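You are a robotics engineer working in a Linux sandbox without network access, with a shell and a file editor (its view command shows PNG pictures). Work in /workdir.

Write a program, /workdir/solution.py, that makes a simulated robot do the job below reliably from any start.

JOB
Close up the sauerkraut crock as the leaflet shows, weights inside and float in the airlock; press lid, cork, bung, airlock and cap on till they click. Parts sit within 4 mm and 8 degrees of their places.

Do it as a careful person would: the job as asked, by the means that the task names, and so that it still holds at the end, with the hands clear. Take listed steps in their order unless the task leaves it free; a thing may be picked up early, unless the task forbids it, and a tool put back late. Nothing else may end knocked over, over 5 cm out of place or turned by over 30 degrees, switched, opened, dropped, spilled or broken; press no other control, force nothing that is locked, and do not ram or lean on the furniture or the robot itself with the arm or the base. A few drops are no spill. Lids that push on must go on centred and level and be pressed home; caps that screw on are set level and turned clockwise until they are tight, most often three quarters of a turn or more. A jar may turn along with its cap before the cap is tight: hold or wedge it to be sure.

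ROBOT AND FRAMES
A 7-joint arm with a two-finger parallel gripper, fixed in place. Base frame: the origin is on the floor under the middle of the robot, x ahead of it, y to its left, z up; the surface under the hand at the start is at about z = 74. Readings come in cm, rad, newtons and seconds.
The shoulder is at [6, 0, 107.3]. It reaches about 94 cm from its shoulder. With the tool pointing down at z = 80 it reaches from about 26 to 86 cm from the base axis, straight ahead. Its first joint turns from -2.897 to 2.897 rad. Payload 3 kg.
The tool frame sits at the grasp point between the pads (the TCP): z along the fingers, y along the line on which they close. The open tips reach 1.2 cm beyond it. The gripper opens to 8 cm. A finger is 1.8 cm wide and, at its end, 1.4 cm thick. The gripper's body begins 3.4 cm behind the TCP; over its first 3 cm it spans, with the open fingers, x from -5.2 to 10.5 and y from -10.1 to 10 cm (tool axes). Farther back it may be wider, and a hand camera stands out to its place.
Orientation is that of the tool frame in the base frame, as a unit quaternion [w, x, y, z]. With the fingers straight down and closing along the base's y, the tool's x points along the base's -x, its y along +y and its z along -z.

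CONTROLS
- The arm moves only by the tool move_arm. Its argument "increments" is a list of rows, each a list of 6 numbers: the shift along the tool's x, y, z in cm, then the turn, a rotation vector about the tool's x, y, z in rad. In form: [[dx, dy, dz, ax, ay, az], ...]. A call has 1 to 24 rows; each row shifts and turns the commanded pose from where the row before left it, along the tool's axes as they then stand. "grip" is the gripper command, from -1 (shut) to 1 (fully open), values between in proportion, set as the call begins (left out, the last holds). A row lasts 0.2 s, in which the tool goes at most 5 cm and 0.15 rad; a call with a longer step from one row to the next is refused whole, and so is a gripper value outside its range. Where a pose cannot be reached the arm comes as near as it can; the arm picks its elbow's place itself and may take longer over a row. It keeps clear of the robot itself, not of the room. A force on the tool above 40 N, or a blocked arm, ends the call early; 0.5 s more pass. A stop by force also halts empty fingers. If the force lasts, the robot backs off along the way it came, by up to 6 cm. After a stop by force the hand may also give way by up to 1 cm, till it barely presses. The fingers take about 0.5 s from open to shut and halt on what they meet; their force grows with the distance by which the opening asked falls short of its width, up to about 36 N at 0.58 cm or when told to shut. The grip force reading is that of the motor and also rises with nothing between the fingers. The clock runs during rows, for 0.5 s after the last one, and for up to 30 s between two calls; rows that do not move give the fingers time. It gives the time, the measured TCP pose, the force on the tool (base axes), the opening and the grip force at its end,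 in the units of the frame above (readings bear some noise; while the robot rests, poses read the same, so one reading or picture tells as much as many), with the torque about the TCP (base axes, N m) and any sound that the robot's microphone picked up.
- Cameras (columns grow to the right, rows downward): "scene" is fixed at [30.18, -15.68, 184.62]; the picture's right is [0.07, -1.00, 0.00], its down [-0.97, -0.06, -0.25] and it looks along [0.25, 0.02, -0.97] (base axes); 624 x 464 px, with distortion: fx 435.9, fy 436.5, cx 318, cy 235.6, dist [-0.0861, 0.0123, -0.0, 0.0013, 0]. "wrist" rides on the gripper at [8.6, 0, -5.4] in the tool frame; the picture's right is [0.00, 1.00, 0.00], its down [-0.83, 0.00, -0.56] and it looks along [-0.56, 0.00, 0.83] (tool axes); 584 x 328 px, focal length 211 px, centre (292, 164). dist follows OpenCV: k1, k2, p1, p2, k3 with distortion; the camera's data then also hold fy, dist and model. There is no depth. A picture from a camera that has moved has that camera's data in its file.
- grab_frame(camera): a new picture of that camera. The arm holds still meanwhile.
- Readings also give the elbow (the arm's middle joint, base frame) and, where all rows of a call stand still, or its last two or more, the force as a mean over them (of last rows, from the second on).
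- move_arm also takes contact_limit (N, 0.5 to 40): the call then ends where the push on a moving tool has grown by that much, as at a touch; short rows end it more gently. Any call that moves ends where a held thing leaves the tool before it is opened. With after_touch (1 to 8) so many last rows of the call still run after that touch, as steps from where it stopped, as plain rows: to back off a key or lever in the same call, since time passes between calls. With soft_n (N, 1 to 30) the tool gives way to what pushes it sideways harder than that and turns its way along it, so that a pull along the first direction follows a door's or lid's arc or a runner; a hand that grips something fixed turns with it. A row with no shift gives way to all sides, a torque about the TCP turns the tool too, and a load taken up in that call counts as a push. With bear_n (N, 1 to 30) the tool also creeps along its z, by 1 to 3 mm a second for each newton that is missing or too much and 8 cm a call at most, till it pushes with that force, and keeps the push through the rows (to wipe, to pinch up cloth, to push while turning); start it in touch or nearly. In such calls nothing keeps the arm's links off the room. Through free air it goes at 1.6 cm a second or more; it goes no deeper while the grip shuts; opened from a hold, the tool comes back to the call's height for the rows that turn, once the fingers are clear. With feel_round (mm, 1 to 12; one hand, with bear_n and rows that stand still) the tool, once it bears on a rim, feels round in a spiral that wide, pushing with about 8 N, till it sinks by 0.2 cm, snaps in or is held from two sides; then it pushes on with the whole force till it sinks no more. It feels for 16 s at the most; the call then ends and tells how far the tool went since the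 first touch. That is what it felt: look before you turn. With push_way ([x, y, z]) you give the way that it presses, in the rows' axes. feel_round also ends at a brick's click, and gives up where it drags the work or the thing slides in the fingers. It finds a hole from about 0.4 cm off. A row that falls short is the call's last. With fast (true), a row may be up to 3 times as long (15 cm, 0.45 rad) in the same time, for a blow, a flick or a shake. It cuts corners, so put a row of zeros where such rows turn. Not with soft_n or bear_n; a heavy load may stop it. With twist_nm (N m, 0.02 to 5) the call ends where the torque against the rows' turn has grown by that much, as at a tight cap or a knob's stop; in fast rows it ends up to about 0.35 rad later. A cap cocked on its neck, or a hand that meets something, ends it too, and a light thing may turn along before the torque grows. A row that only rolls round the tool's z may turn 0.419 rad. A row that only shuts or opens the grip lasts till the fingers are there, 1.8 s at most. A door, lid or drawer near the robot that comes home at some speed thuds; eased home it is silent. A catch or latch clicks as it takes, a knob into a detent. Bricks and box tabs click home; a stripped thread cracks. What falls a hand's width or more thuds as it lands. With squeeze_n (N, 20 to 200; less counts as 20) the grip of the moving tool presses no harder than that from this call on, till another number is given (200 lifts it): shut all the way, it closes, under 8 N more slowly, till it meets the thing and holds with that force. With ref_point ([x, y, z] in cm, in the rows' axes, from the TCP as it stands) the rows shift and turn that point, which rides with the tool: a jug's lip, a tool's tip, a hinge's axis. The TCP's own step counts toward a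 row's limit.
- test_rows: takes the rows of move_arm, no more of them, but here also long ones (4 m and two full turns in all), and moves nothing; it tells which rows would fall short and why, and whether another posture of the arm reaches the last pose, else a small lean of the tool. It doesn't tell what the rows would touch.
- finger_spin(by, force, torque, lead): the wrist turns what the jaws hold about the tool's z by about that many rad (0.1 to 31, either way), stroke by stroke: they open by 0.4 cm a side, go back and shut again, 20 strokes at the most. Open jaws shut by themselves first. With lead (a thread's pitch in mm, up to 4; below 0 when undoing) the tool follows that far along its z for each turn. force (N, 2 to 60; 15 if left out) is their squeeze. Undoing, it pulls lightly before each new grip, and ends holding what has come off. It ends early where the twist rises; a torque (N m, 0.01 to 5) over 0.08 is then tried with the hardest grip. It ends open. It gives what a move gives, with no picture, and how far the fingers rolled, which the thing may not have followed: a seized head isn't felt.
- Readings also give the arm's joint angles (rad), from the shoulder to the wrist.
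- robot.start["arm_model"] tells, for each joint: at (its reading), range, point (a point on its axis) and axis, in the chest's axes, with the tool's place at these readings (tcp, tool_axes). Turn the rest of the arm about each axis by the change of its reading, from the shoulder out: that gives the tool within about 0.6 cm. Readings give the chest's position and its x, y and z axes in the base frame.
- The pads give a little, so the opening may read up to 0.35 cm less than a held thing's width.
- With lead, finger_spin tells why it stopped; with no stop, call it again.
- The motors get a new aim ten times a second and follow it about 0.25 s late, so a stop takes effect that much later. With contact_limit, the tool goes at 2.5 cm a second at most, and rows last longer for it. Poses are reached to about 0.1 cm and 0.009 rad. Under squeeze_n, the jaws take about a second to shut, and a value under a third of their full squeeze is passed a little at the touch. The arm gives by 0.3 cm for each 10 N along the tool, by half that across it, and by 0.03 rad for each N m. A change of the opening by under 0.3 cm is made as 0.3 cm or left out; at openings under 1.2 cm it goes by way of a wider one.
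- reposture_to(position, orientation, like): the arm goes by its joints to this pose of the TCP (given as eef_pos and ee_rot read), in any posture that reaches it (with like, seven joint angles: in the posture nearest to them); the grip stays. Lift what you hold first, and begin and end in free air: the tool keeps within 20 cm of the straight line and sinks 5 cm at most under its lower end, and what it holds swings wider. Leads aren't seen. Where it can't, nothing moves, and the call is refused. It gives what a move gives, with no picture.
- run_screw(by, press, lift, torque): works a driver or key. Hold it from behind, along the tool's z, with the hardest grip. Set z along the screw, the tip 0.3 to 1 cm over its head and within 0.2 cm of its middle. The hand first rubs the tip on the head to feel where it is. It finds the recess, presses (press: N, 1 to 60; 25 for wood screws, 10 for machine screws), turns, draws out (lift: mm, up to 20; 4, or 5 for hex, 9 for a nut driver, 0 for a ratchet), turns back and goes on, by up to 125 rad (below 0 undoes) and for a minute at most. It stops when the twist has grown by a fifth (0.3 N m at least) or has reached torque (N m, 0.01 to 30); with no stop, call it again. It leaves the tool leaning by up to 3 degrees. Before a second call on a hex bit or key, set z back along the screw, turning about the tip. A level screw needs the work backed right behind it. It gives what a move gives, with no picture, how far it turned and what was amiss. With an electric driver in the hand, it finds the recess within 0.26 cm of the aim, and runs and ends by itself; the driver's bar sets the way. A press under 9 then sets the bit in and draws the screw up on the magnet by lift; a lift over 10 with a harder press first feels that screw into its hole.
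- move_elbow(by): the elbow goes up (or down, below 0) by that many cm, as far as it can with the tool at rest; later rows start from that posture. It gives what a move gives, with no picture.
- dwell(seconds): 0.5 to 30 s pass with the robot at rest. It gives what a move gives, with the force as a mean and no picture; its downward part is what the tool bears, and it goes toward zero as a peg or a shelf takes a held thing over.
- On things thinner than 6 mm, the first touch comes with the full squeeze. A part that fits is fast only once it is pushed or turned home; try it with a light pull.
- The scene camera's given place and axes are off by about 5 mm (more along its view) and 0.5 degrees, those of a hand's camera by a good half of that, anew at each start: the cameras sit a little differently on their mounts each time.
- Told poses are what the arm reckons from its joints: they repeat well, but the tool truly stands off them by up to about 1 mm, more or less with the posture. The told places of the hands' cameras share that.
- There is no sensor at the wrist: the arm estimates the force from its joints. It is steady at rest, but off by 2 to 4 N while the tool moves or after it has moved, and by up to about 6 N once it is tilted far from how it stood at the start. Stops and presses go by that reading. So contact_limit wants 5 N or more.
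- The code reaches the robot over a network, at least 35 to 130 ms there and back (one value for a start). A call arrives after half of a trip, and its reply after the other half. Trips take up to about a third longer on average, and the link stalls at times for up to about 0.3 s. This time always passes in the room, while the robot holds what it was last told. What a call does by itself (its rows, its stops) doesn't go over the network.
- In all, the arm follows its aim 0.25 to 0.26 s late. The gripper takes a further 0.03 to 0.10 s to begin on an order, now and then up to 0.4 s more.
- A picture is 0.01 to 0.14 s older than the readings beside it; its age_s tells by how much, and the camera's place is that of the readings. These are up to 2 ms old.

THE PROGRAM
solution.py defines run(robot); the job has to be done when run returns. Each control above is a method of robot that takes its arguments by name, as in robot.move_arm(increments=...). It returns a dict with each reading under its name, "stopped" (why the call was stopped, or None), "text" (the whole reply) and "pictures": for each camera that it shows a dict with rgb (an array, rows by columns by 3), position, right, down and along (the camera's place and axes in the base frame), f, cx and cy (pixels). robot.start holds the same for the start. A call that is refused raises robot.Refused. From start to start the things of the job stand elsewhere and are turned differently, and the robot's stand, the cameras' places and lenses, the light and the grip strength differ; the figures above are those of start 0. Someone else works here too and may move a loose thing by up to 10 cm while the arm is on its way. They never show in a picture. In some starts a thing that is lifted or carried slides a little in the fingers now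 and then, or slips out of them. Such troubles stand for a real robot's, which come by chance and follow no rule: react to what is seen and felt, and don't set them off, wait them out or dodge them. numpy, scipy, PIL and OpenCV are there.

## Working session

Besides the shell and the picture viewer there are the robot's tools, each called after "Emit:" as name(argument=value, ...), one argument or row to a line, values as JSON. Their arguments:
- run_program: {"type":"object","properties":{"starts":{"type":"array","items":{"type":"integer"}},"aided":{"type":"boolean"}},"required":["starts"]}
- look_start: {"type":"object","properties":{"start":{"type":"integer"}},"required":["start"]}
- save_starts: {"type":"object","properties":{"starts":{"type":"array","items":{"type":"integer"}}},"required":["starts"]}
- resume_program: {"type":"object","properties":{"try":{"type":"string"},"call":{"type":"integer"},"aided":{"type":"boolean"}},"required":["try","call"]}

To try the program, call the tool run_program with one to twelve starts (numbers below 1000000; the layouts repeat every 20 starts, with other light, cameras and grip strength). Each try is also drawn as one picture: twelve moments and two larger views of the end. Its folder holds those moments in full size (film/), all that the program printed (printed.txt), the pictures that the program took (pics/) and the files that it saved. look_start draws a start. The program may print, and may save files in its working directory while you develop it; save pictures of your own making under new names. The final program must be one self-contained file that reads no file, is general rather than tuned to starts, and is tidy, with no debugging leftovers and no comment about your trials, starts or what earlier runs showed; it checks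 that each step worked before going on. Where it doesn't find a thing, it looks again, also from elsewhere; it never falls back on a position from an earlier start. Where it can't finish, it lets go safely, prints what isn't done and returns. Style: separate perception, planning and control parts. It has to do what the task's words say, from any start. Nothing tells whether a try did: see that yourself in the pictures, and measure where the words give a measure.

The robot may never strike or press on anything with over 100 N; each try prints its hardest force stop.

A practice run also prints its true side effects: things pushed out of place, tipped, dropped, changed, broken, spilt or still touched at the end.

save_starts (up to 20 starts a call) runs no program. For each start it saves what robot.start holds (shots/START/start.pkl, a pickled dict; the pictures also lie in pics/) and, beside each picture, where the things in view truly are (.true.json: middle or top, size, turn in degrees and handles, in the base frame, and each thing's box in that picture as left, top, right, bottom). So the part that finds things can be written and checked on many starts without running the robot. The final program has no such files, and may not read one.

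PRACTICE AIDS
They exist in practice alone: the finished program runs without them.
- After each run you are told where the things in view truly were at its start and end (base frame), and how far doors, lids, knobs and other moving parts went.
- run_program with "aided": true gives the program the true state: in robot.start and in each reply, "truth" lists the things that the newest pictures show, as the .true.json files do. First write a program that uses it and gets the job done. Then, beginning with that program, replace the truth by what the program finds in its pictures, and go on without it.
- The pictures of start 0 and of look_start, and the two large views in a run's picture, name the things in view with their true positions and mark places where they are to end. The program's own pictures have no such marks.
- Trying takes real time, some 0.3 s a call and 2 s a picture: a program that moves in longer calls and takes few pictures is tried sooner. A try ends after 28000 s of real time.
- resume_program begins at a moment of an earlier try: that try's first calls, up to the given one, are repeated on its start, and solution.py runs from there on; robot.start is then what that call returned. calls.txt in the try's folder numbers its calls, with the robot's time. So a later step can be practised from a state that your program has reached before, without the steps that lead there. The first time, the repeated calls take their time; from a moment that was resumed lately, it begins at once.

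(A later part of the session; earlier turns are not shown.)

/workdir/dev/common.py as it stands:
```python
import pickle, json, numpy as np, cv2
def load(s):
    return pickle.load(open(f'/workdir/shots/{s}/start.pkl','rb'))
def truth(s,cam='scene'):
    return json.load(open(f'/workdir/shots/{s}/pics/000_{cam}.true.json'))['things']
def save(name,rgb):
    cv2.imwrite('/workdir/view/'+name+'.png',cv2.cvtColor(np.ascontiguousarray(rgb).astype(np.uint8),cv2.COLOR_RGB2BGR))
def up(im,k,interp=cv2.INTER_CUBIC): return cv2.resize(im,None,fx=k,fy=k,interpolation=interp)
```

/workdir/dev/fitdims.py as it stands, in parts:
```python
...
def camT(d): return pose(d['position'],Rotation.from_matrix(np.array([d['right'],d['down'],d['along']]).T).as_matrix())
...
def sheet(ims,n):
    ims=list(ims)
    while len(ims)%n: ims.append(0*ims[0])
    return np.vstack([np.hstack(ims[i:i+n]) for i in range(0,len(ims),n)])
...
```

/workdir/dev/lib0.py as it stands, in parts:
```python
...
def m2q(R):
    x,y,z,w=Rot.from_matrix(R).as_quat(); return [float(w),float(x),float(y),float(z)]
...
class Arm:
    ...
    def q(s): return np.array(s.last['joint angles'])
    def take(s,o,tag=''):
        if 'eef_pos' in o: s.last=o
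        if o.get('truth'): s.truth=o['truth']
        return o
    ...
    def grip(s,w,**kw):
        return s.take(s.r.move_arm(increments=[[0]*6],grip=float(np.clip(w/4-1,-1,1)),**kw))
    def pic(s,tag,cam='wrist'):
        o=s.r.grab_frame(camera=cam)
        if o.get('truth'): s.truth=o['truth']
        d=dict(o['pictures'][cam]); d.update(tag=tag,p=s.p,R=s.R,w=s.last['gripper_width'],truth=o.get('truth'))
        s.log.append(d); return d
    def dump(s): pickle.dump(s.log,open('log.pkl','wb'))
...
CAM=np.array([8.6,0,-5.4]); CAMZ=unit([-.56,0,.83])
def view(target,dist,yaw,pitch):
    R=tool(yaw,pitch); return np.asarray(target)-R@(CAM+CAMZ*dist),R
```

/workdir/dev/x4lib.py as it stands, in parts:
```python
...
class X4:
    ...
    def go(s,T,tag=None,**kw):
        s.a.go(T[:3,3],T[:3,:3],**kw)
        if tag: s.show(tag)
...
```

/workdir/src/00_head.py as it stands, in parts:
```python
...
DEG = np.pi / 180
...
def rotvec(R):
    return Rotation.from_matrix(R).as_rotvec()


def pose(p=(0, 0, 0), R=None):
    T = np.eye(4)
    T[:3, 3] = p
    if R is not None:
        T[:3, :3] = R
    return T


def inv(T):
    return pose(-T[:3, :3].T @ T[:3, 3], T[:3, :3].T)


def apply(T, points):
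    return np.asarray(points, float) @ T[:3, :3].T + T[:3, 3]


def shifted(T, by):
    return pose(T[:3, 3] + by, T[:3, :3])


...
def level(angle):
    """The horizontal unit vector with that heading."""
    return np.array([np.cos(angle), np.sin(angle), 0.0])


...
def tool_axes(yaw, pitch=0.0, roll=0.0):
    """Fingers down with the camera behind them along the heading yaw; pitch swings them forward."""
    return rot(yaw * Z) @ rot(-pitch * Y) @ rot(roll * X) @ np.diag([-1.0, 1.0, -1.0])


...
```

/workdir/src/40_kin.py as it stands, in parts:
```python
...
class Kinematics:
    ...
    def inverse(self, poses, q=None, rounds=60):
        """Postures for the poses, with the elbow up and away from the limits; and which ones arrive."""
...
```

View /workdir/view/t.png

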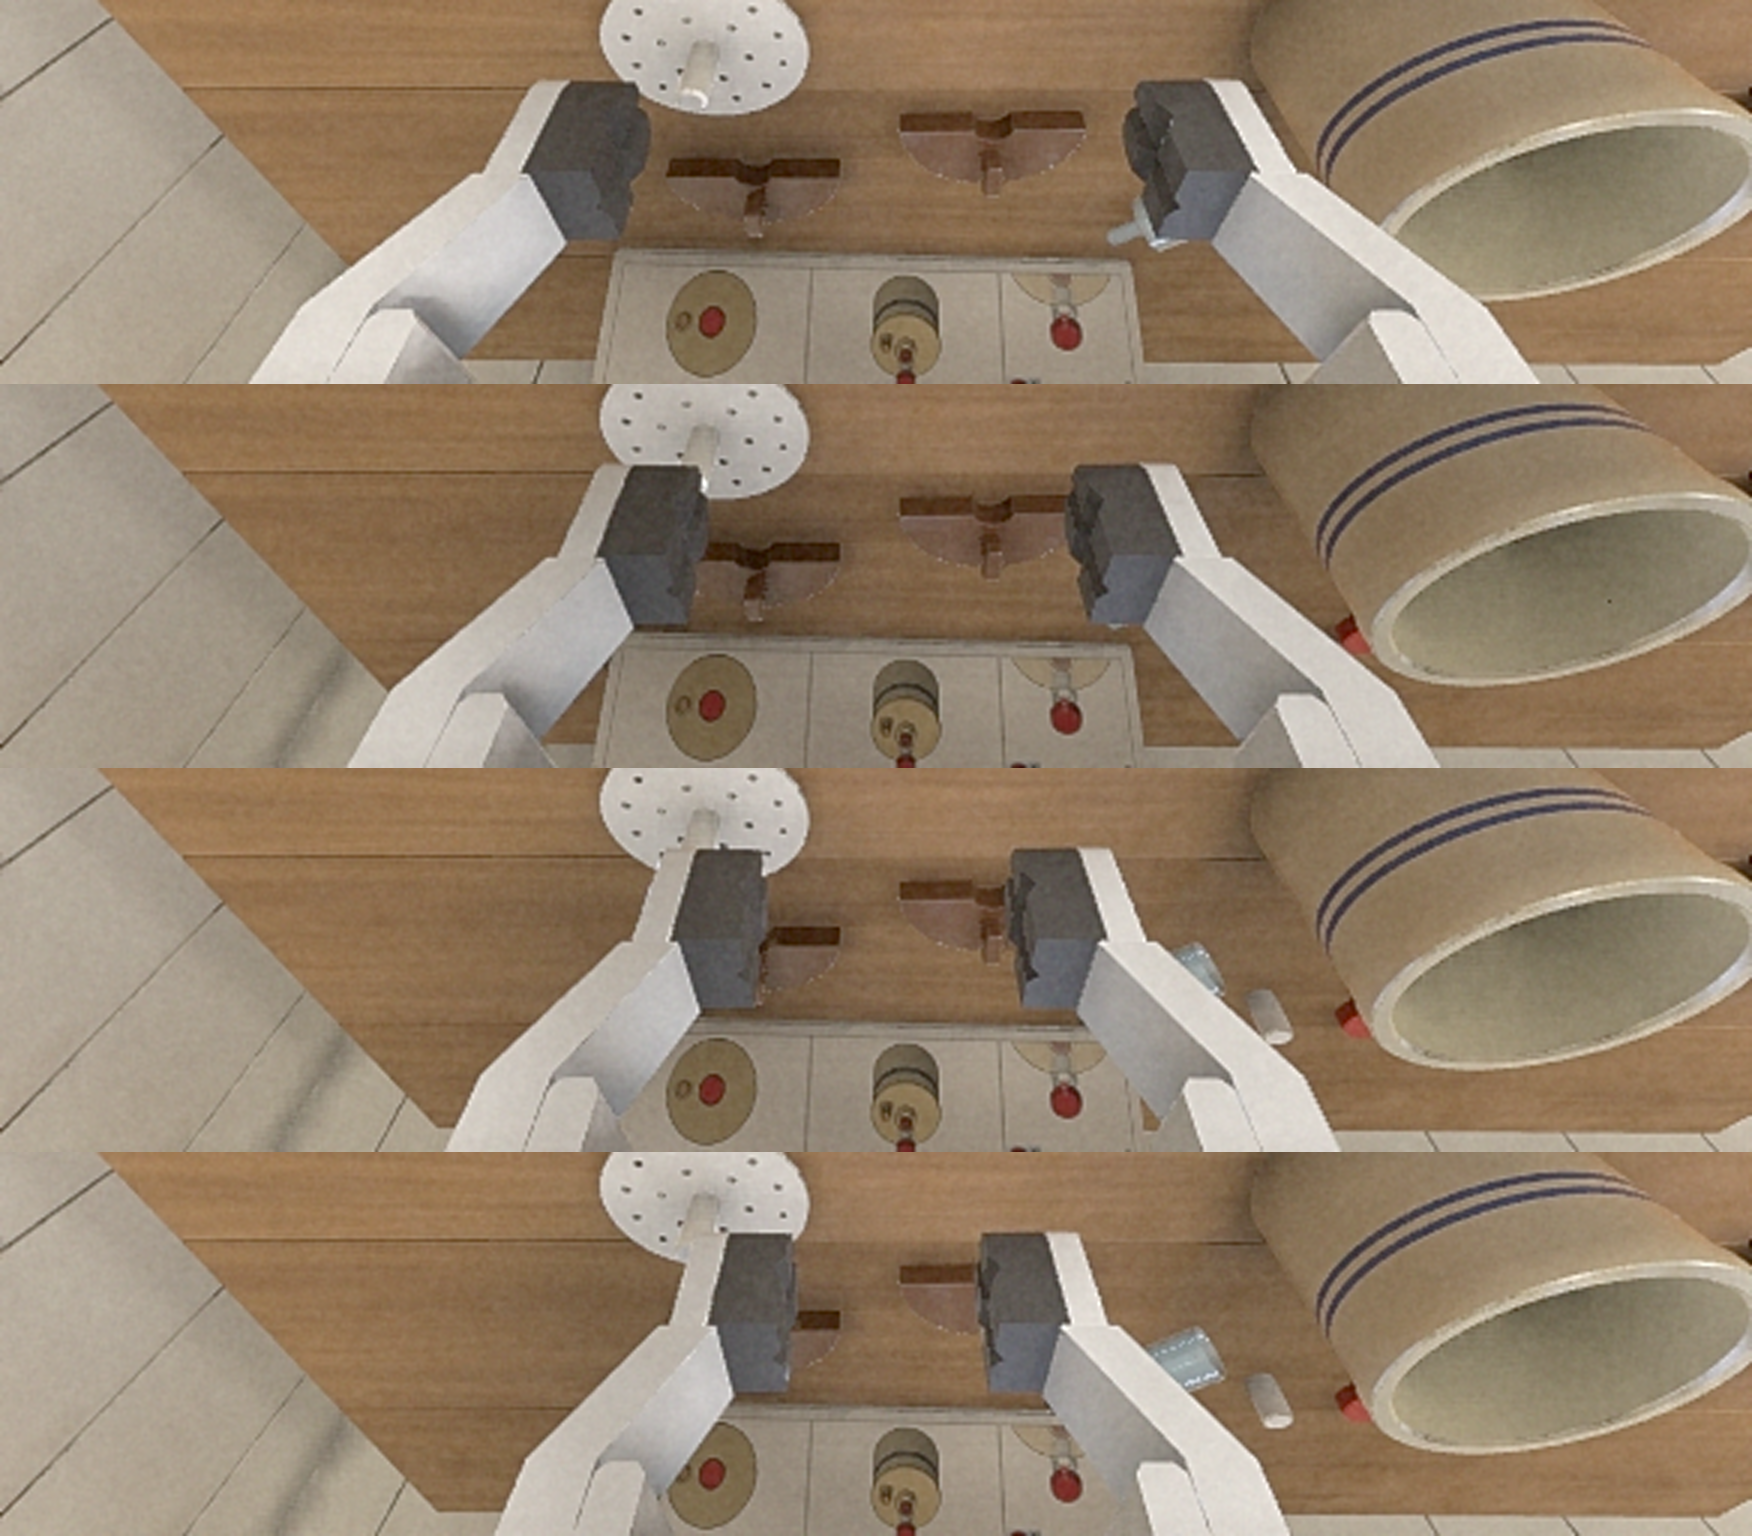

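```bash
cd /workdir/dev && cat > v1.py <<'E'
from fitdims import *
for s in range(20):
    st=load(s); d=st['pictures']['wrist']; q=st['ee_rot']
    T=pose(st['eef_pos'],Rotation.from_quat([q[1],q[2],q[3],q[0]]).as_matrix())
    M=inv(T)@camT(d)
    print(s,{k:v for k,v in d.items() if k not in('rgb','position','right','down','along')},d['rgb'].shape,st['eef_pos'],st['ee_rot'],M[:3,3],np.degrees(rotvec(np.array([[0,1,0],[-.827,0,-.562],[-.562,0,.827]])@M[:3,:3])), np.array(st['pictures']['scene']['position']))
print(st.keys()); print(st['text'])
E
python v1.py
```

```text
0 {'f': 210.8, 'cx': 292.0, 'cy': 164.0, 'age_s': 0.031} (328, 584, 3) [40.53, 26.65, 101.64] [0.0, 0.0, 1.0, 0.0] [ 8.63 -0.16 -5.45] [ 0.032 -0.121  0.009] [ 30.18 -15.68 184.62]
1 {'f': 210.8, 'cx': 292.0, 'cy': 164.0, 'age_s': 0.019} (328, 584, 3) [20.17, 49.16, 102.51] [-0.002, 0.0, 1.0, 0.0] [ 8.512  0.06  -5.446] [-0.061  0.01   0.04 ] [ 15.22  35.42 193.31]
2 {'f': 210.8, 'cx': 292.0, 'cy': 164.0, 'age_s': 0.119} (328, 584, 3) [34.63, 36.63, 111.5] [0.001, -0.003, 1.0, -0.001] [ 8.759  0.102 -5.468] [0.064 0.056 0.102] [ 31.76 -21.94 180.83]
3 {'f': 210.8, 'cx': 292.0, 'cy': 164.0, 'age_s': 0.02} (328, 584, 3) [38.91, 28.91, 104.47] [0.001, -0.001, 1.0, -0.001] [ 8.729 -0.033 -5.447] [-0.011  0.089  0.083] [ 31.77  -9.77 187.06]
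4 {'f': 210.8, 'cx': 292.0, 'cy': 164.0, 'age_s': 0.055} (328, 584, 3) [39.85, 39.31, 104.48] [0.0, 0.0, 1.0, 0.0] [ 8.72  0.04 -5.43] [ 0.016 -0.05  -0.002] [ 39.13 -15.5  183.8 ]
5 {'f': 210.8, 'cx': 292.0, 'cy': 164.0, 'age_s': 0.027} (328, 584, 3) [40.74, 33.18, 103.49] [0.0, 0.0, 1.0, 0.0] [ 8.47  0.09 -5.43] [-0.03  -0.052  0.009] [ 34.44 -23.45 191.13]
6 {'f': 210.8, 'cx': 292.0, 'cy': 164.0, 'age_s': 0.029} (328, 584, 3) [44.74, -5.13, 108.79] [0.0, -0.001, 1.0, 0.0] [ 8.56  -0.123 -5.46 ] [ 0.116 -0.024 -0.096] [ 58.23   0.86 185.26]
7 {'f': 210.8, 'cx': 292.0, 'cy': 164.0, 'age_s': 0.099} (328, 584, 3) [48.91, -9.93, 102.52] [0.0, 0.0, 1.0, 0.0] [ 8.65  0.11 -5.41] [-0.146  0.03  -0.035] [ 35.76   7.24 186.71]
8 {'f': 210.8, 'cx': 292.0, 'cy': 164.0, 'age_s': 0.041} (328, 584, 3) [39.12, -28.69, 106.32] [-0.001, 0.001, 1.0, 0.0] [ 8.691  0.103 -5.423] [-0.091 -0.007 -0.025] [  7.01   0.78 213.36]
9 {'f': 210.8, 'cx': 292.0, 'cy': 164.0, 'age_s': 0.021} (328, 584, 3) [35.7, -32.89, 105.48] [0.0, 0.0, 1.0, 0.0] [ 8.76 -0.06 -5.44] [-0.076 -0.038  0.011] [ 11.81  13.91 215.45]
10 {'f': 210.8, 'cx': 292.0, 'cy': 164.0, 'age_s': 0.122} (328, 584, 3) [41.59, 12.73, 103.77] [0.001, -0.001, 1.0, 0.0] [ 8.729 -0.083 -5.427] [-0.071 -0.051 -0.089] [ 38.94  13.28 182.51]
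11 {'f': 210.8, 'cx': 292.0, 'cy': 164.0, 'age_s': 0.018} (328, 584, 3) [36.17, 35.83, 111.86] [0.0, 0.0, 1.0, 0.001] [ 8.7    0.081 -5.44 ] [-0.014 -0.165 -0.074] [ 36.39 -59.14 172.01]
12 {'f': 210.8, 'cx': 292.0, 'cy': 164.0, 'age_s': 0.102} (328, 584, 3) [39.47, -12.07, 106.42] [0.002, 0.001, 1.0, -0.001] [ 8.778 -0.078 -5.445] [ 0.042 -0.018 -0.154] [ 40.22   9.17 189.96]
13 {'f': 210.8, 'cx': 292.0, 'cy': 164.0, 'age_s': 0.092} (328, 584, 3) [40.02, 8.99, 110.29] [-0.001, 0.001, 1.0, 0.0] [ 8.651 -0.147 -5.433] [-0.054 -0.003  0.016] [ 39.86  25.69 188.94]
14 {'f': 210.8, 'cx': 292.0, 'cy': 164.0, 'age_s': 0.03} (328, 584, 3) [48.72, 17.42, 105.28] [0.0, 0.0, 1.0, 0.0] [ 8.51 -0.12 -5.45] [-0.089  0.041  0.017] [ 16.86 -60.84 163.46]
15 {'f': 210.8, 'cx': 292.0, 'cy': 164.0, 'age_s': 0.049} (328, 584, 3) [19.27, 32.64, 101.46] [0.0, 0.0, 1.0, 0.0] [ 8.46  0.06 -5.43] [-0.076  0.034  0.001] [  8.16  33.73 183.  ]
16 {'f': 210.8, 'cx': 292.0, 'cy': 164.0, 'age_s': 0.121} (328, 584, 3) [49.14, -18.55, 105.96] [-0.002, 0.0, 1.0, -0.001] [ 8.472  0.069 -5.426] [ 0.009 -0.015  0.127] [ -6.99  59.01 107.87]
17 {'f': 210.8, 'cx': 292.0, 'cy': 164.0, 'age_s': 0.051} (328, 584, 3) [47.15, 19.1, 103.41] [0.001, 0.001, 1.0, 0.0] [ 8.489  0.093 -5.457] [ 0.072  0.1   -0.005] [ 36.79 -24.09 191.17]
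18 {'f': 210.8, 'cx': 292.0, 'cy': 164.0, 'age_s': 0.04} (328, 584, 3) [52.63, -8.52, 109.78] [0.0, 0.0, 1.0, 0.0] [ 8.53  0.1  -5.42] [-0.017  0.039 -0.105] [ 35.67  13.57 188.25]
19 {'f': 210.8, 'cx': 292.0, 'cy': 164.0, 'age_s': 0.047} (328, 584, 3) [36.58, -31.88, 102.79] [0.0, 0.0, 1.0, 0.0] [ 8.78 -0.09 -5.44] [-0.017 -0.003 -0.071] [ 25.87  -3.38 189.36]
dict_keys(['stopped', 'text', 'clock', 'eef_pos', 'ee_rot', 'ft_force', 'ft_torque', 'gripper_width', 'gripper_force', 'joint angles', 'elbow', 'chest position', 'chest axes', 'pictures', 'arm_model'])
clock: 0.0
eef_pos: [36.58, -31.88, 102.79]
ee_rot: [0.0, 0.0, 1.0, 0.0]
ft_force: [0.0, 0.0, 0.0]
ft_torque: [0.0, 0.0, 0.0]
gripper_width: 8.01
gripper_force: 0.1
joint angles: [-0.778, -0.264, -0.028, 2.478, -0.009, 0.927, -0.799]
elbow: [5.61, -0.0, 140.01]
chest position: [-0.01, -0.0, 107.3]
chest axes: [[1.0, 0.0, 0.0], [0.0, 1.0, 0.0], [0.0, 0.0, 1.0]]
```

```bash
cd /workdir/dev && cat > v2.py <<'E'
from fitdims import *
A=pickle.load(open('/workdir/runs/008_start24/log.pkl','rb'))
print([(d['tag'],d['w']) for d in A])
ims=[(255*(d['rgb']/255.)**0.8).astype(np.uint8) for d in A if d['tag'] in('over','held','in','left','pressed')][:15]
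save('t',sheet(ims,3))
E
python v2.py
```

```text
[('s', 1.89), ('over', 1.89), ('in', 1.89), ('left', 4.0), ('pressed', 0.0), ('pre', 4.59), ('pre', 4.59), ('held', 2.15), ('over', 2.44), ('left', 4.51), ('pressed', 0.0), ('pre', 5.59), ('pre', 5.59), ('held', 3.44), ('left', 5.55), ('pre', 5.55), ('pre', 5.55), ('held', 3.51), ('over', 3.51), ('in', 3.51), ('left', 6.03), ('pre', 4.22), ('pre', 4.22), ('held', 2.11), ('over', 2.11), ('left', 4.03), ('pre', 6.33), ('pre', 6.33), ('held', 4.22), ('over', 4.22), ('left', 6.51), ('pressed', 0.0)]
```

View /workdir/view/t.png

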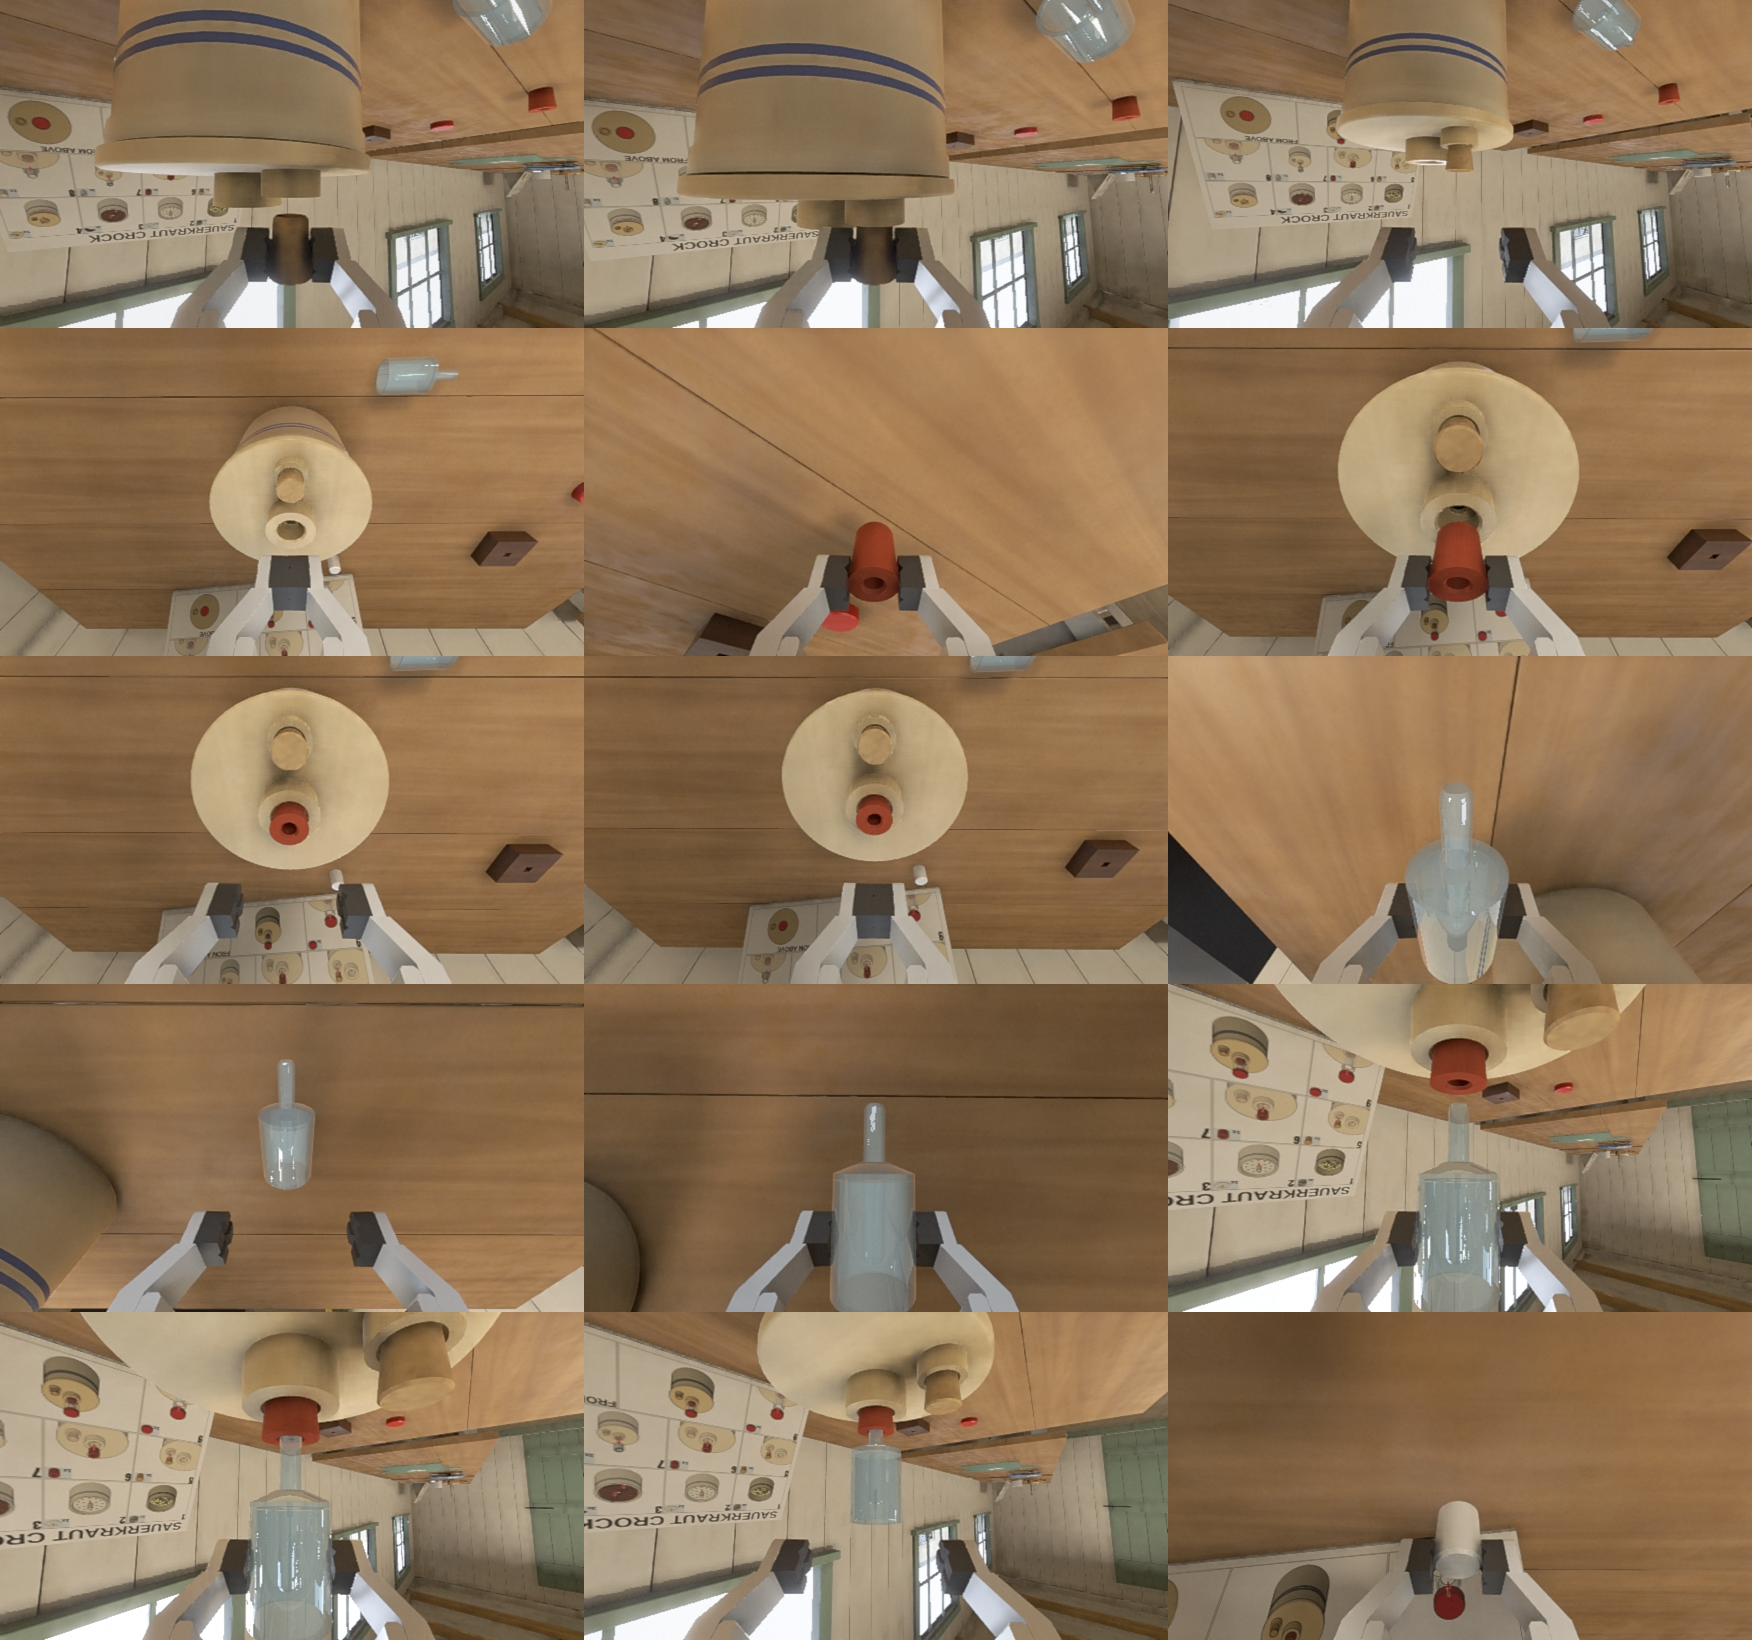

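```bash
cd /workdir/dev && cat > v1.py <<'E'
from fitdims import *
for f in ('005_start4','008_start24','003_start0'):
  A=pickle.load(open(f'/workdir/runs/{f}/log.pkl','rb'))
  print(f)
  for d in A[:24]:
    if d['rgb'].shape[0]!=328: continue
    T=pose(d['p'],d['R']); M=inv(T)@camT(d)
    print(d['tag'],M[:3,3],np.degrees(rotvec(np.array([[0,1,0],[-.827,0,-.562],[-.562,0,.827]])@M[:3,:3])),'base off',d['R']@(M[:3,3]-[8.62,0,-5.44]),d['age_s'])
E
python v1.py
```

```text
005_start4
crock [ 8.695 -0.093 -5.445] [-0.027  0.005  0.044] base off [-0.115  0.033  0.006] 0.031
crock [ 8.577  0.088 -5.44 ] [0.103 0.068 0.11 ] base off [-0.086  0.041  0.02 ] 0.037
crock [ 8.539 -0.057 -5.437] [-0.102  0.098  0.09 ] base off [-0.074  0.066 -0.003] 0.041
crock [ 8.711  0.041 -5.411] [ 0.037 -0.038  0.012] base off [-0.093  0.039  0.023] 0.025
plate [ 8.671 -0.092 -5.447] [-0.08  -0.007  0.135] base off [-0.093  0.049  0.008] 0.05
plate [ 8.598  0.117 -5.461] [ 0.107 -0.023  0.07 ] base off [-0.103  0.056  0.028] 0.024
plate [ 8.532 -0.002 -5.429] [-0.066 -0.012  0.109] base off [-0.076  0.044 -0.011] 0.052
plate [ 8.728  0.014 -5.362] [-0.018 -0.181 -0.041] base off [-0.119  0.059 -0.01 ] 0.048
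weight [ 8.642 -0.113 -5.453] [-0.03  -0.029  0.042] base off [-0.107  0.042  0.012] 0.029
weight [ 8.615  0.105 -5.448] [ 0.041 -0.069  0.075] base off [-0.084  0.062  0.009] 0.028
weight [ 8.527  0.017 -5.436] [-0.015  0.027  0.092] base off [-0.082  0.046 -0.004] 0.028
weight [ 8.719 -0.029 -5.501] [ 0.001 -0.041 -0.09 ] base off [-0.114  0.035 -0.006] 0.033
float [ 8.675 -0.067 -5.45 ] [-0.016 -0.058 -0.058] base off [-0.085  0.016  0.01 ] 0.026
float [ 8.519 -0.036 -5.437] [0.015 0.008 0.031] base off [-0.101  0.036 -0.003] 0.044
lid [ 8.725 -0.048 -5.426] [-0.022 -0.171 -0.059] base off [-0.109  0.039 -0.014] 0.057
lid [ 8.555  0.036 -5.388] [-0.048 -0.037  0.035] base off [-0.063  0.063 -0.015] 0.056
lid [ 8.524 -0.048 -5.425] [-0.145  0.03   0.146] base off [-0.106  0.018 -0.015] 0.036
lid [ 8.686  0.063 -5.486] [ 0.041 -0.12   0.012] base off [-0.099  0.024  0.001] 0.028
lid [ 8.718  0.077 -5.402] [ 0.073 -0.118  0.048] base off [-0.126  0.026  0.018] 0.029
cork [ 8.712 -0.055 -5.458] [-0.086 -0.12   0.033] base off [-0.094  0.051  0.018] 0.043
cork [ 8.575  0.057 -5.398] [-0.032  0.052  0.017] base off [-0.062  0.054 -0.015] 0.041
cork [ 8.511 -0.041 -5.44 ] [-0.024  0.04   0.045] base off [-0.109  0.039 -0.   ] 0.037
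cork [ 8.705  0.079 -5.382] [-0.054 -0.079  0.078] base off [-0.114  0.062 -0.005] 0.057
bung [ 8.707  0.005 -5.424] [-0.085 -0.122 -0.019] base off [-0.079  0.037 -0.017] 0.04
008_start24
s [ 8.728 -0.091 -5.362] [ 0.024  0.028 -0.142] base off [ 0.133  0.091 -0.002] 0.077
over [ 8.539  0.016 -5.318] [-0.008  0.081 -0.081] base off [ 0.111  0.095 -0.016] 0.073
in [ 8.516 -0.01  -5.318] [-0.027  0.06  -0.012] base off [0.138 0.083 0.001] 0.078
left [ 8.517 -0.013 -5.335] [-0.041  0.06  -0.022] base off [0.128 0.073 0.011] 0.102
pressed [ 8.509  0.07  -5.444] [-0.031  0.016 -0.061] base off [0.112 0.069 0.004] 0.09
pre [ 8.489 -0.063 -5.44 ] [-0.009  0.02  -0.052] base off [0.14  0.036 0.   ] 0.088
pre [ 8.498 -0.042 -5.47 ] [-0.008  0.022 -0.056] base off [0.12  0.046 0.03 ] 0.106
held [ 8.493 -0.021 -5.45 ] [ 0.007  0.012 -0.047] base off [0.11  0.066 0.01 ] 0.105
over [ 8.507  0.061 -5.451] [-0.025  0.011 -0.093] base off [0.112 0.061 0.012] 0.08
left [ 8.52   0.079 -5.44 ] [-0.035  0.008 -0.032] base off [0.1   0.079 0.   ] 0.097
pressed [ 8.51   0.059 -5.46 ] [-0.025 -0.004 -0.023] base off [0.11  0.059 0.02 ] 0.091
pre [ 8.705  0.126 -5.445] [-0.05   0.027  0.024] base off [0.124 0.088 0.004] 0.106
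pre [ 8.701  0.097 -5.431] [-0.104  0.122 -0.09 ] base off [ 0.094  0.084 -0.008] 0.09
held [ 8.674  0.093 -5.473] [0.009 0.073 0.007] base off [0.091 0.057 0.034] 0.079
left [ 8.74  -0.052 -5.44 ] [ 0.081 -0.001 -0.016] base off [0.12  0.052 0.   ] 0.081
pre [ 8.729 -0.071 -5.366] [ 0.039  0.068 -0.091] base off [0.131 0.07  0.013] 0.1
pre [ 8.734 -0.031 -5.369] [ 0.048 -0.052 -0.101] base off [0.133 0.031 0.019] 0.077
held [ 8.713 -0.054 -5.349] [ 0.04  -0.025 -0.044] base off [ 0.129  0.055 -0.009] 0.076
over [ 8.514 -0.054 -5.323] [-0.023  0.106 -0.037] base off [0.141 0.089 0.006] 0.102
in [ 8.535 -0.04  -5.318] [-0.08   0.088 -0.059] base off [ 0.123  0.09  -0.014] 0.083
left [ 8.498 -0.011 -5.33 ] [-0.013 -0.027 -0.105] base off [0.11  0.12  0.021] 0.092
pre [ 8.521  0.055 -5.433] [-0.029  0.029 -0.133] base off [ 0.099  0.055 -0.007] 0.104
pre [ 8.498  0.061 -5.464] [-0.036  0.062 -0.098] base off [0.122 0.061 0.025] 0.098
held [ 8.533  0.081 -5.449] [-0.155 -0.006 -0.034] base off [0.087 0.082 0.008] 0.087
003_start0
sauerkraut crock0top [ 8.556 -0.14  -5.471] [-0.061 -0.189  0.058] base off [ 0.028 -0.155 -0.007] 0.017
sauerkraut crock0 [ 8.584 -0.154 -5.445] [ 0.049 -0.179 -0.026] base off [-0.01  -0.158  0.005] 0.046
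cabbage plate1top [ 8.569 -0.137 -5.441] [ 0.088 -0.133  0.131] base off [-0.006 -0.144 -0.024] 0.043
cabbage plate1 [ 8.576 -0.153 -5.443] [ 0.05  -0.049 -0.007] base off [-0.013 -0.158  0.008] 0.046
crock weight2top [ 8.531 -0.092 -5.51 ] [-0.059 -0.121  0.087] base off [ 0.021 -0.144  0.018] 0.036
crock weight2 [ 8.491 -0.127 -5.341] [ 0.035 -0.12  -0.004] base off [ 0.018 -0.187 -0.086] 0.046
crock weight3 [ 8.635 -0.168 -5.404] [ 0.075 -0.135  0.029] base off [-0.015 -0.168 -0.037] 0.04
airlock float4 [ 8.713 -0.16  -5.427] [ 0.078 -0.009  0.039] base off [-0.002 -0.185 -0.013] 0.043
crock lid5top [ 8.645 -0.154 -5.442] [ 0.01  -0.136 -0.03 ] base off [-0.003 -0.156  0.014] 0.037
crock lid5 [ 8.641 -0.108 -5.427] [ 0.022 -0.142  0.02 ] base off [-0.007 -0.11  -0.015] 0.037
cork6 [ 8.638 -0.152 -5.492] [ 0.144 -0.074  0.019] base off [ 0.015 -0.152  0.052] 0.035
rubber bung7 [ 8.664 -0.204 -5.453] [ 0.001 -0.015 -0.005] base off [ 0.006 -0.209  0.014] 0.047
airlock8 [ 8.65  -0.146 -5.443] [ 0.132 -0.114 -0.016] base off [-0.007 -0.149 -0.006] 0.017
airlock cap9 [ 8.665 -0.175 -5.425] [ 0.087 -0.13  -0.063] base off [ 0.002 -0.181 -0.015] 0.019
airlock stand10 [ 8.76  -0.198 -5.484] [ 0.08  -0.138 -0.027] base off [-0.056 -0.236  0.043] 0.033
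leaf [ 8.561 -0.121 -5.408] [-0.043 -0.023 -0.045] base off [ 0.053 -0.127 -0.009] 0.019
leaf [ 8.605 -0.167 -5.41 ] [-0.083 -0.124 -0.007] base off [ 0.007 -0.169 -0.022] 0.026
leaf [ 8.595 -0.192 -5.406] [-0.002 -0.039 -0.103] base off [ 0.017 -0.195 -0.023] 0.033
```

```bash
cd /workdir/dev
cat > v1.py <<'E'
from fitdims import *
ims=[]
for s in range(20):
    st=load(s); d=st['pictures']['scene']; C=camT(d)
    xs=np.arange(120,-40,-0.5); ys=np.arange(115,-115,-0.5)
    P=np.stack([*np.meshgrid(xs,ys,indexing='ij'),np.full((len(xs),len(ys)),74.)],-1)
    Q=apply(inv(C),P); x=Q[...,0]/Q[...,2]; y=Q[...,1]/Q[...,2]; k=d['dist']; r=x*x+y*y; g=1+k[0]*r+k[1]*r*r
    u=x*g*d['f']+d['cx']; v=y*g*d['f']+d['cy']; u[(Q[...,2]<1)|(r>1.5)]=-9
    im=cv2.remap(d['rgb'],u.astype('f4'),v.astype('f4'),1)
    c=(230,int((120-6)*2))
    for r in (50,70,90): cv2.circle(im,c,r*2,(0,255,255),1)
    p=st['eef_pos']; cv2.circle(im,(int((115-p[1])*2),int((120-p[0])*2)),5,(255,0,255),-1)
    for t in truth(s)+truth(s,'wrist'):
        p=t['centre']; cv2.circle(im,(int((115-p[1])*2),int((120-p[0])*2)),2,(0,255,0),-1)
    cv2.putText(im,str(s),(5,25),0,0.8,(255,255,255),2)
    ims.append(im)
save('t',sheet(ims,4))
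E
python v1.py
```

```text
(no output)
```

View /workdir/view/t.png

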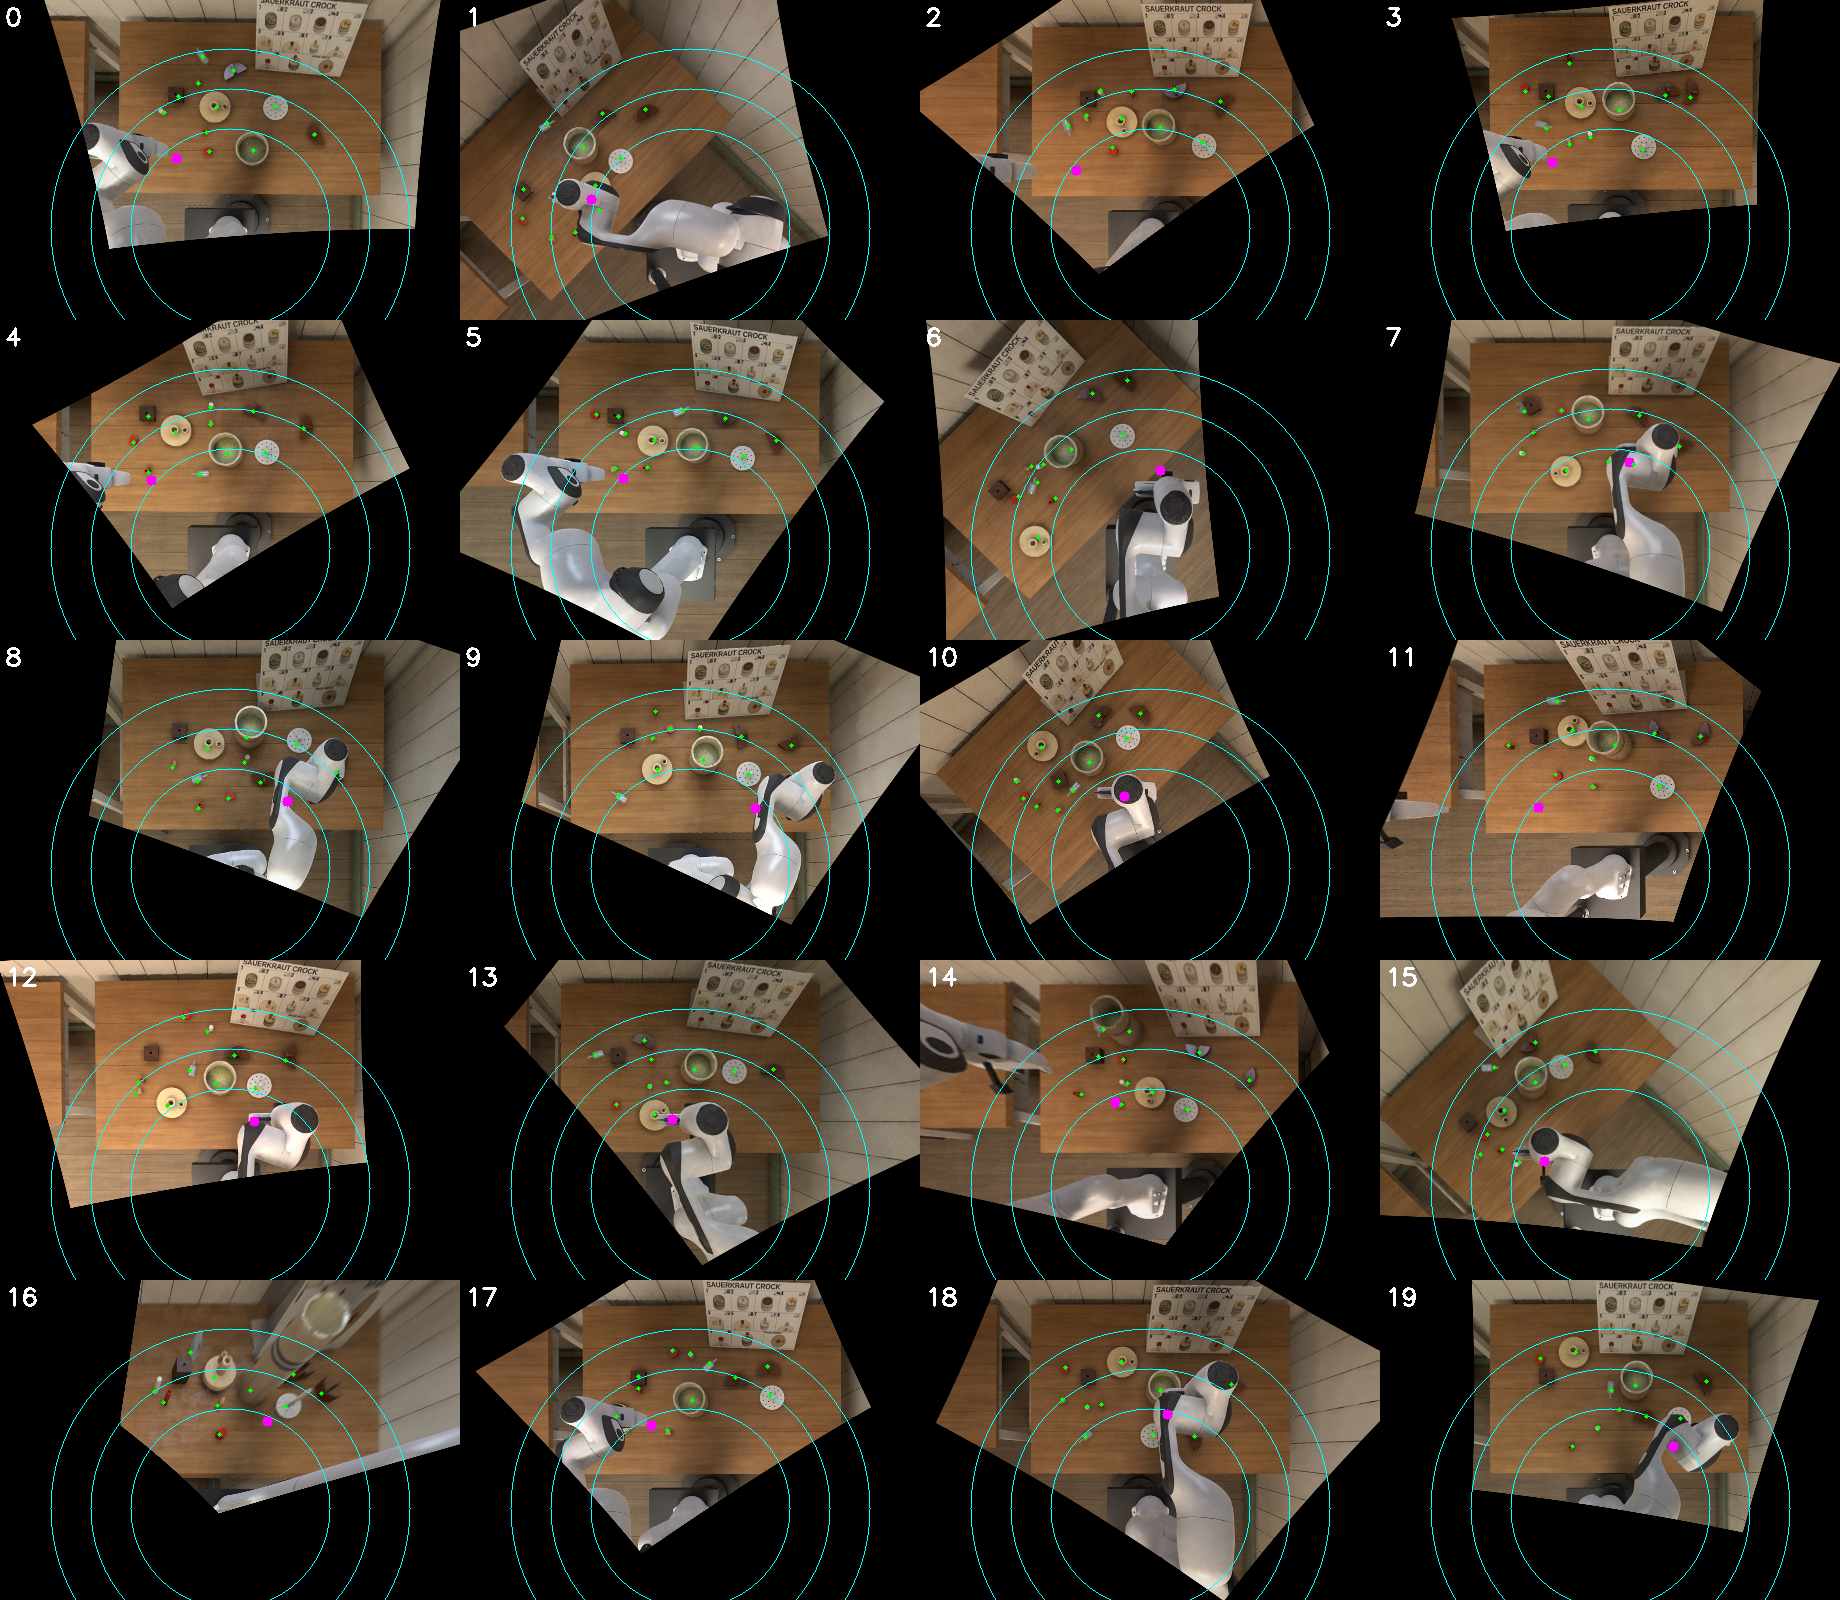

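```bash
cd /workdir && cat > dev/ex7.py <<'E'
def run(robot):
    x=X4(robot); a=x.a; K=x.K
    def shot(tag):
        a.take(robot.dwell(seconds=0.5)); d=a.pic(tag); d['q']=a.q; return d
    def rep(T):
        q,g=K.inverse([T])
        if not g[0]: print('no ik'); return False
        try: a.take(robot.reposture_to(position=[float(v) for v in T[:3,3]],orientation=m2q(T[:3,:3]),like=[float(v) for v in q[0]]))
        except robot.Refused as e: print('refused',e); return False
        if a.last['stopped']: print('STOP',a.last['stopped'])
        return True
    def station(az):
        R=tool_axes(az,-0.35); return pose(np.r_[6,0,113]+48*level(az)-R@CAM,R)
    d=dict(robot.start['pictures']['wrist']); d.update(tag='start',p=a.p,R=a.R,w=a.last['gripper_width'],truth=robot.start['truth'],q=a.q); a.log.append(d)
    tr=robot.start['truth']; az=[np.arctan2(t['centre'][1],t['centre'][0]-6) for t in tr]
    lo=max(min(az)+12*DEG,-32*DEG); hi=min(max(az)-10*DEG,80*DEG); print('az',np.degrees([min(az),max(az)]))
    az=np.linspace(lo,hi,1+int(np.ceil((hi-lo)/(25*DEG))))
    for i,z in enumerate(az):
        rep(station(z))
        if i==0: shot('open'); a.grip(4.5); shot('half'); a.grip(1.5)
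        shot('survey')
    a.grip(8)
    seen={}
    for d in a.log:
        for t in d['truth']: seen[t['name']]=t
    t=min([seen[n] for n in ('crock lid','cabbage plate')],key=lambda t:abs(np.hypot(t['centre'][0]-6,t['centre'][1])-52))
    c=np.array(t['centre']); z=np.arctan2(c[1],c[0]-6)
    for dy,pitch,dist in ((0,-.55,25),(1.3,0,27),(2.9,-.1,26),(-1.2,-.1,26)):
        p,R=view(c,dist,z+dy,pitch); T=pose(p,R); T[2,3]=max(T[2,3],92)
        if not K.inverse([T])[1][0]: continue
        a.go(np.r_[a.p[:2],max(a.p[2],99)])
        if rep(shifted(T,[0,0,max(0,99-T[2,3])])): x.go(T,pad=1); shot('cal')
    print(a.last.keys())
    T=x.T()
    for k in range(3): a.take(robot.move_arm(increments=[[0]*6])); print('zero',(a.p-T[:3,3]),np.degrees(rotvec(a.R@T[:3,:3].T)))
    T=shifted(T,[1,1,2])
    for k in range(4): x.go(T); print('iter',(a.p-T[:3,3]),np.degrees(rotvec(a.R@T[:3,:3].T)))
    T=shifted(T,[.05,-.05,0])
    for k in range(3): x.go(T); print('small',(a.p-T[:3,3]),np.degrees(rotvec(a.R@T[:3,:3].T)))
    a.dump()
E
cat src/00_head.py src/10_shapes.py src/40_kin.py dev/lib0.py dev/x4lib.py dev/ex7.py > solution.py; python -c "import solution"
```

```text
(no output)
```

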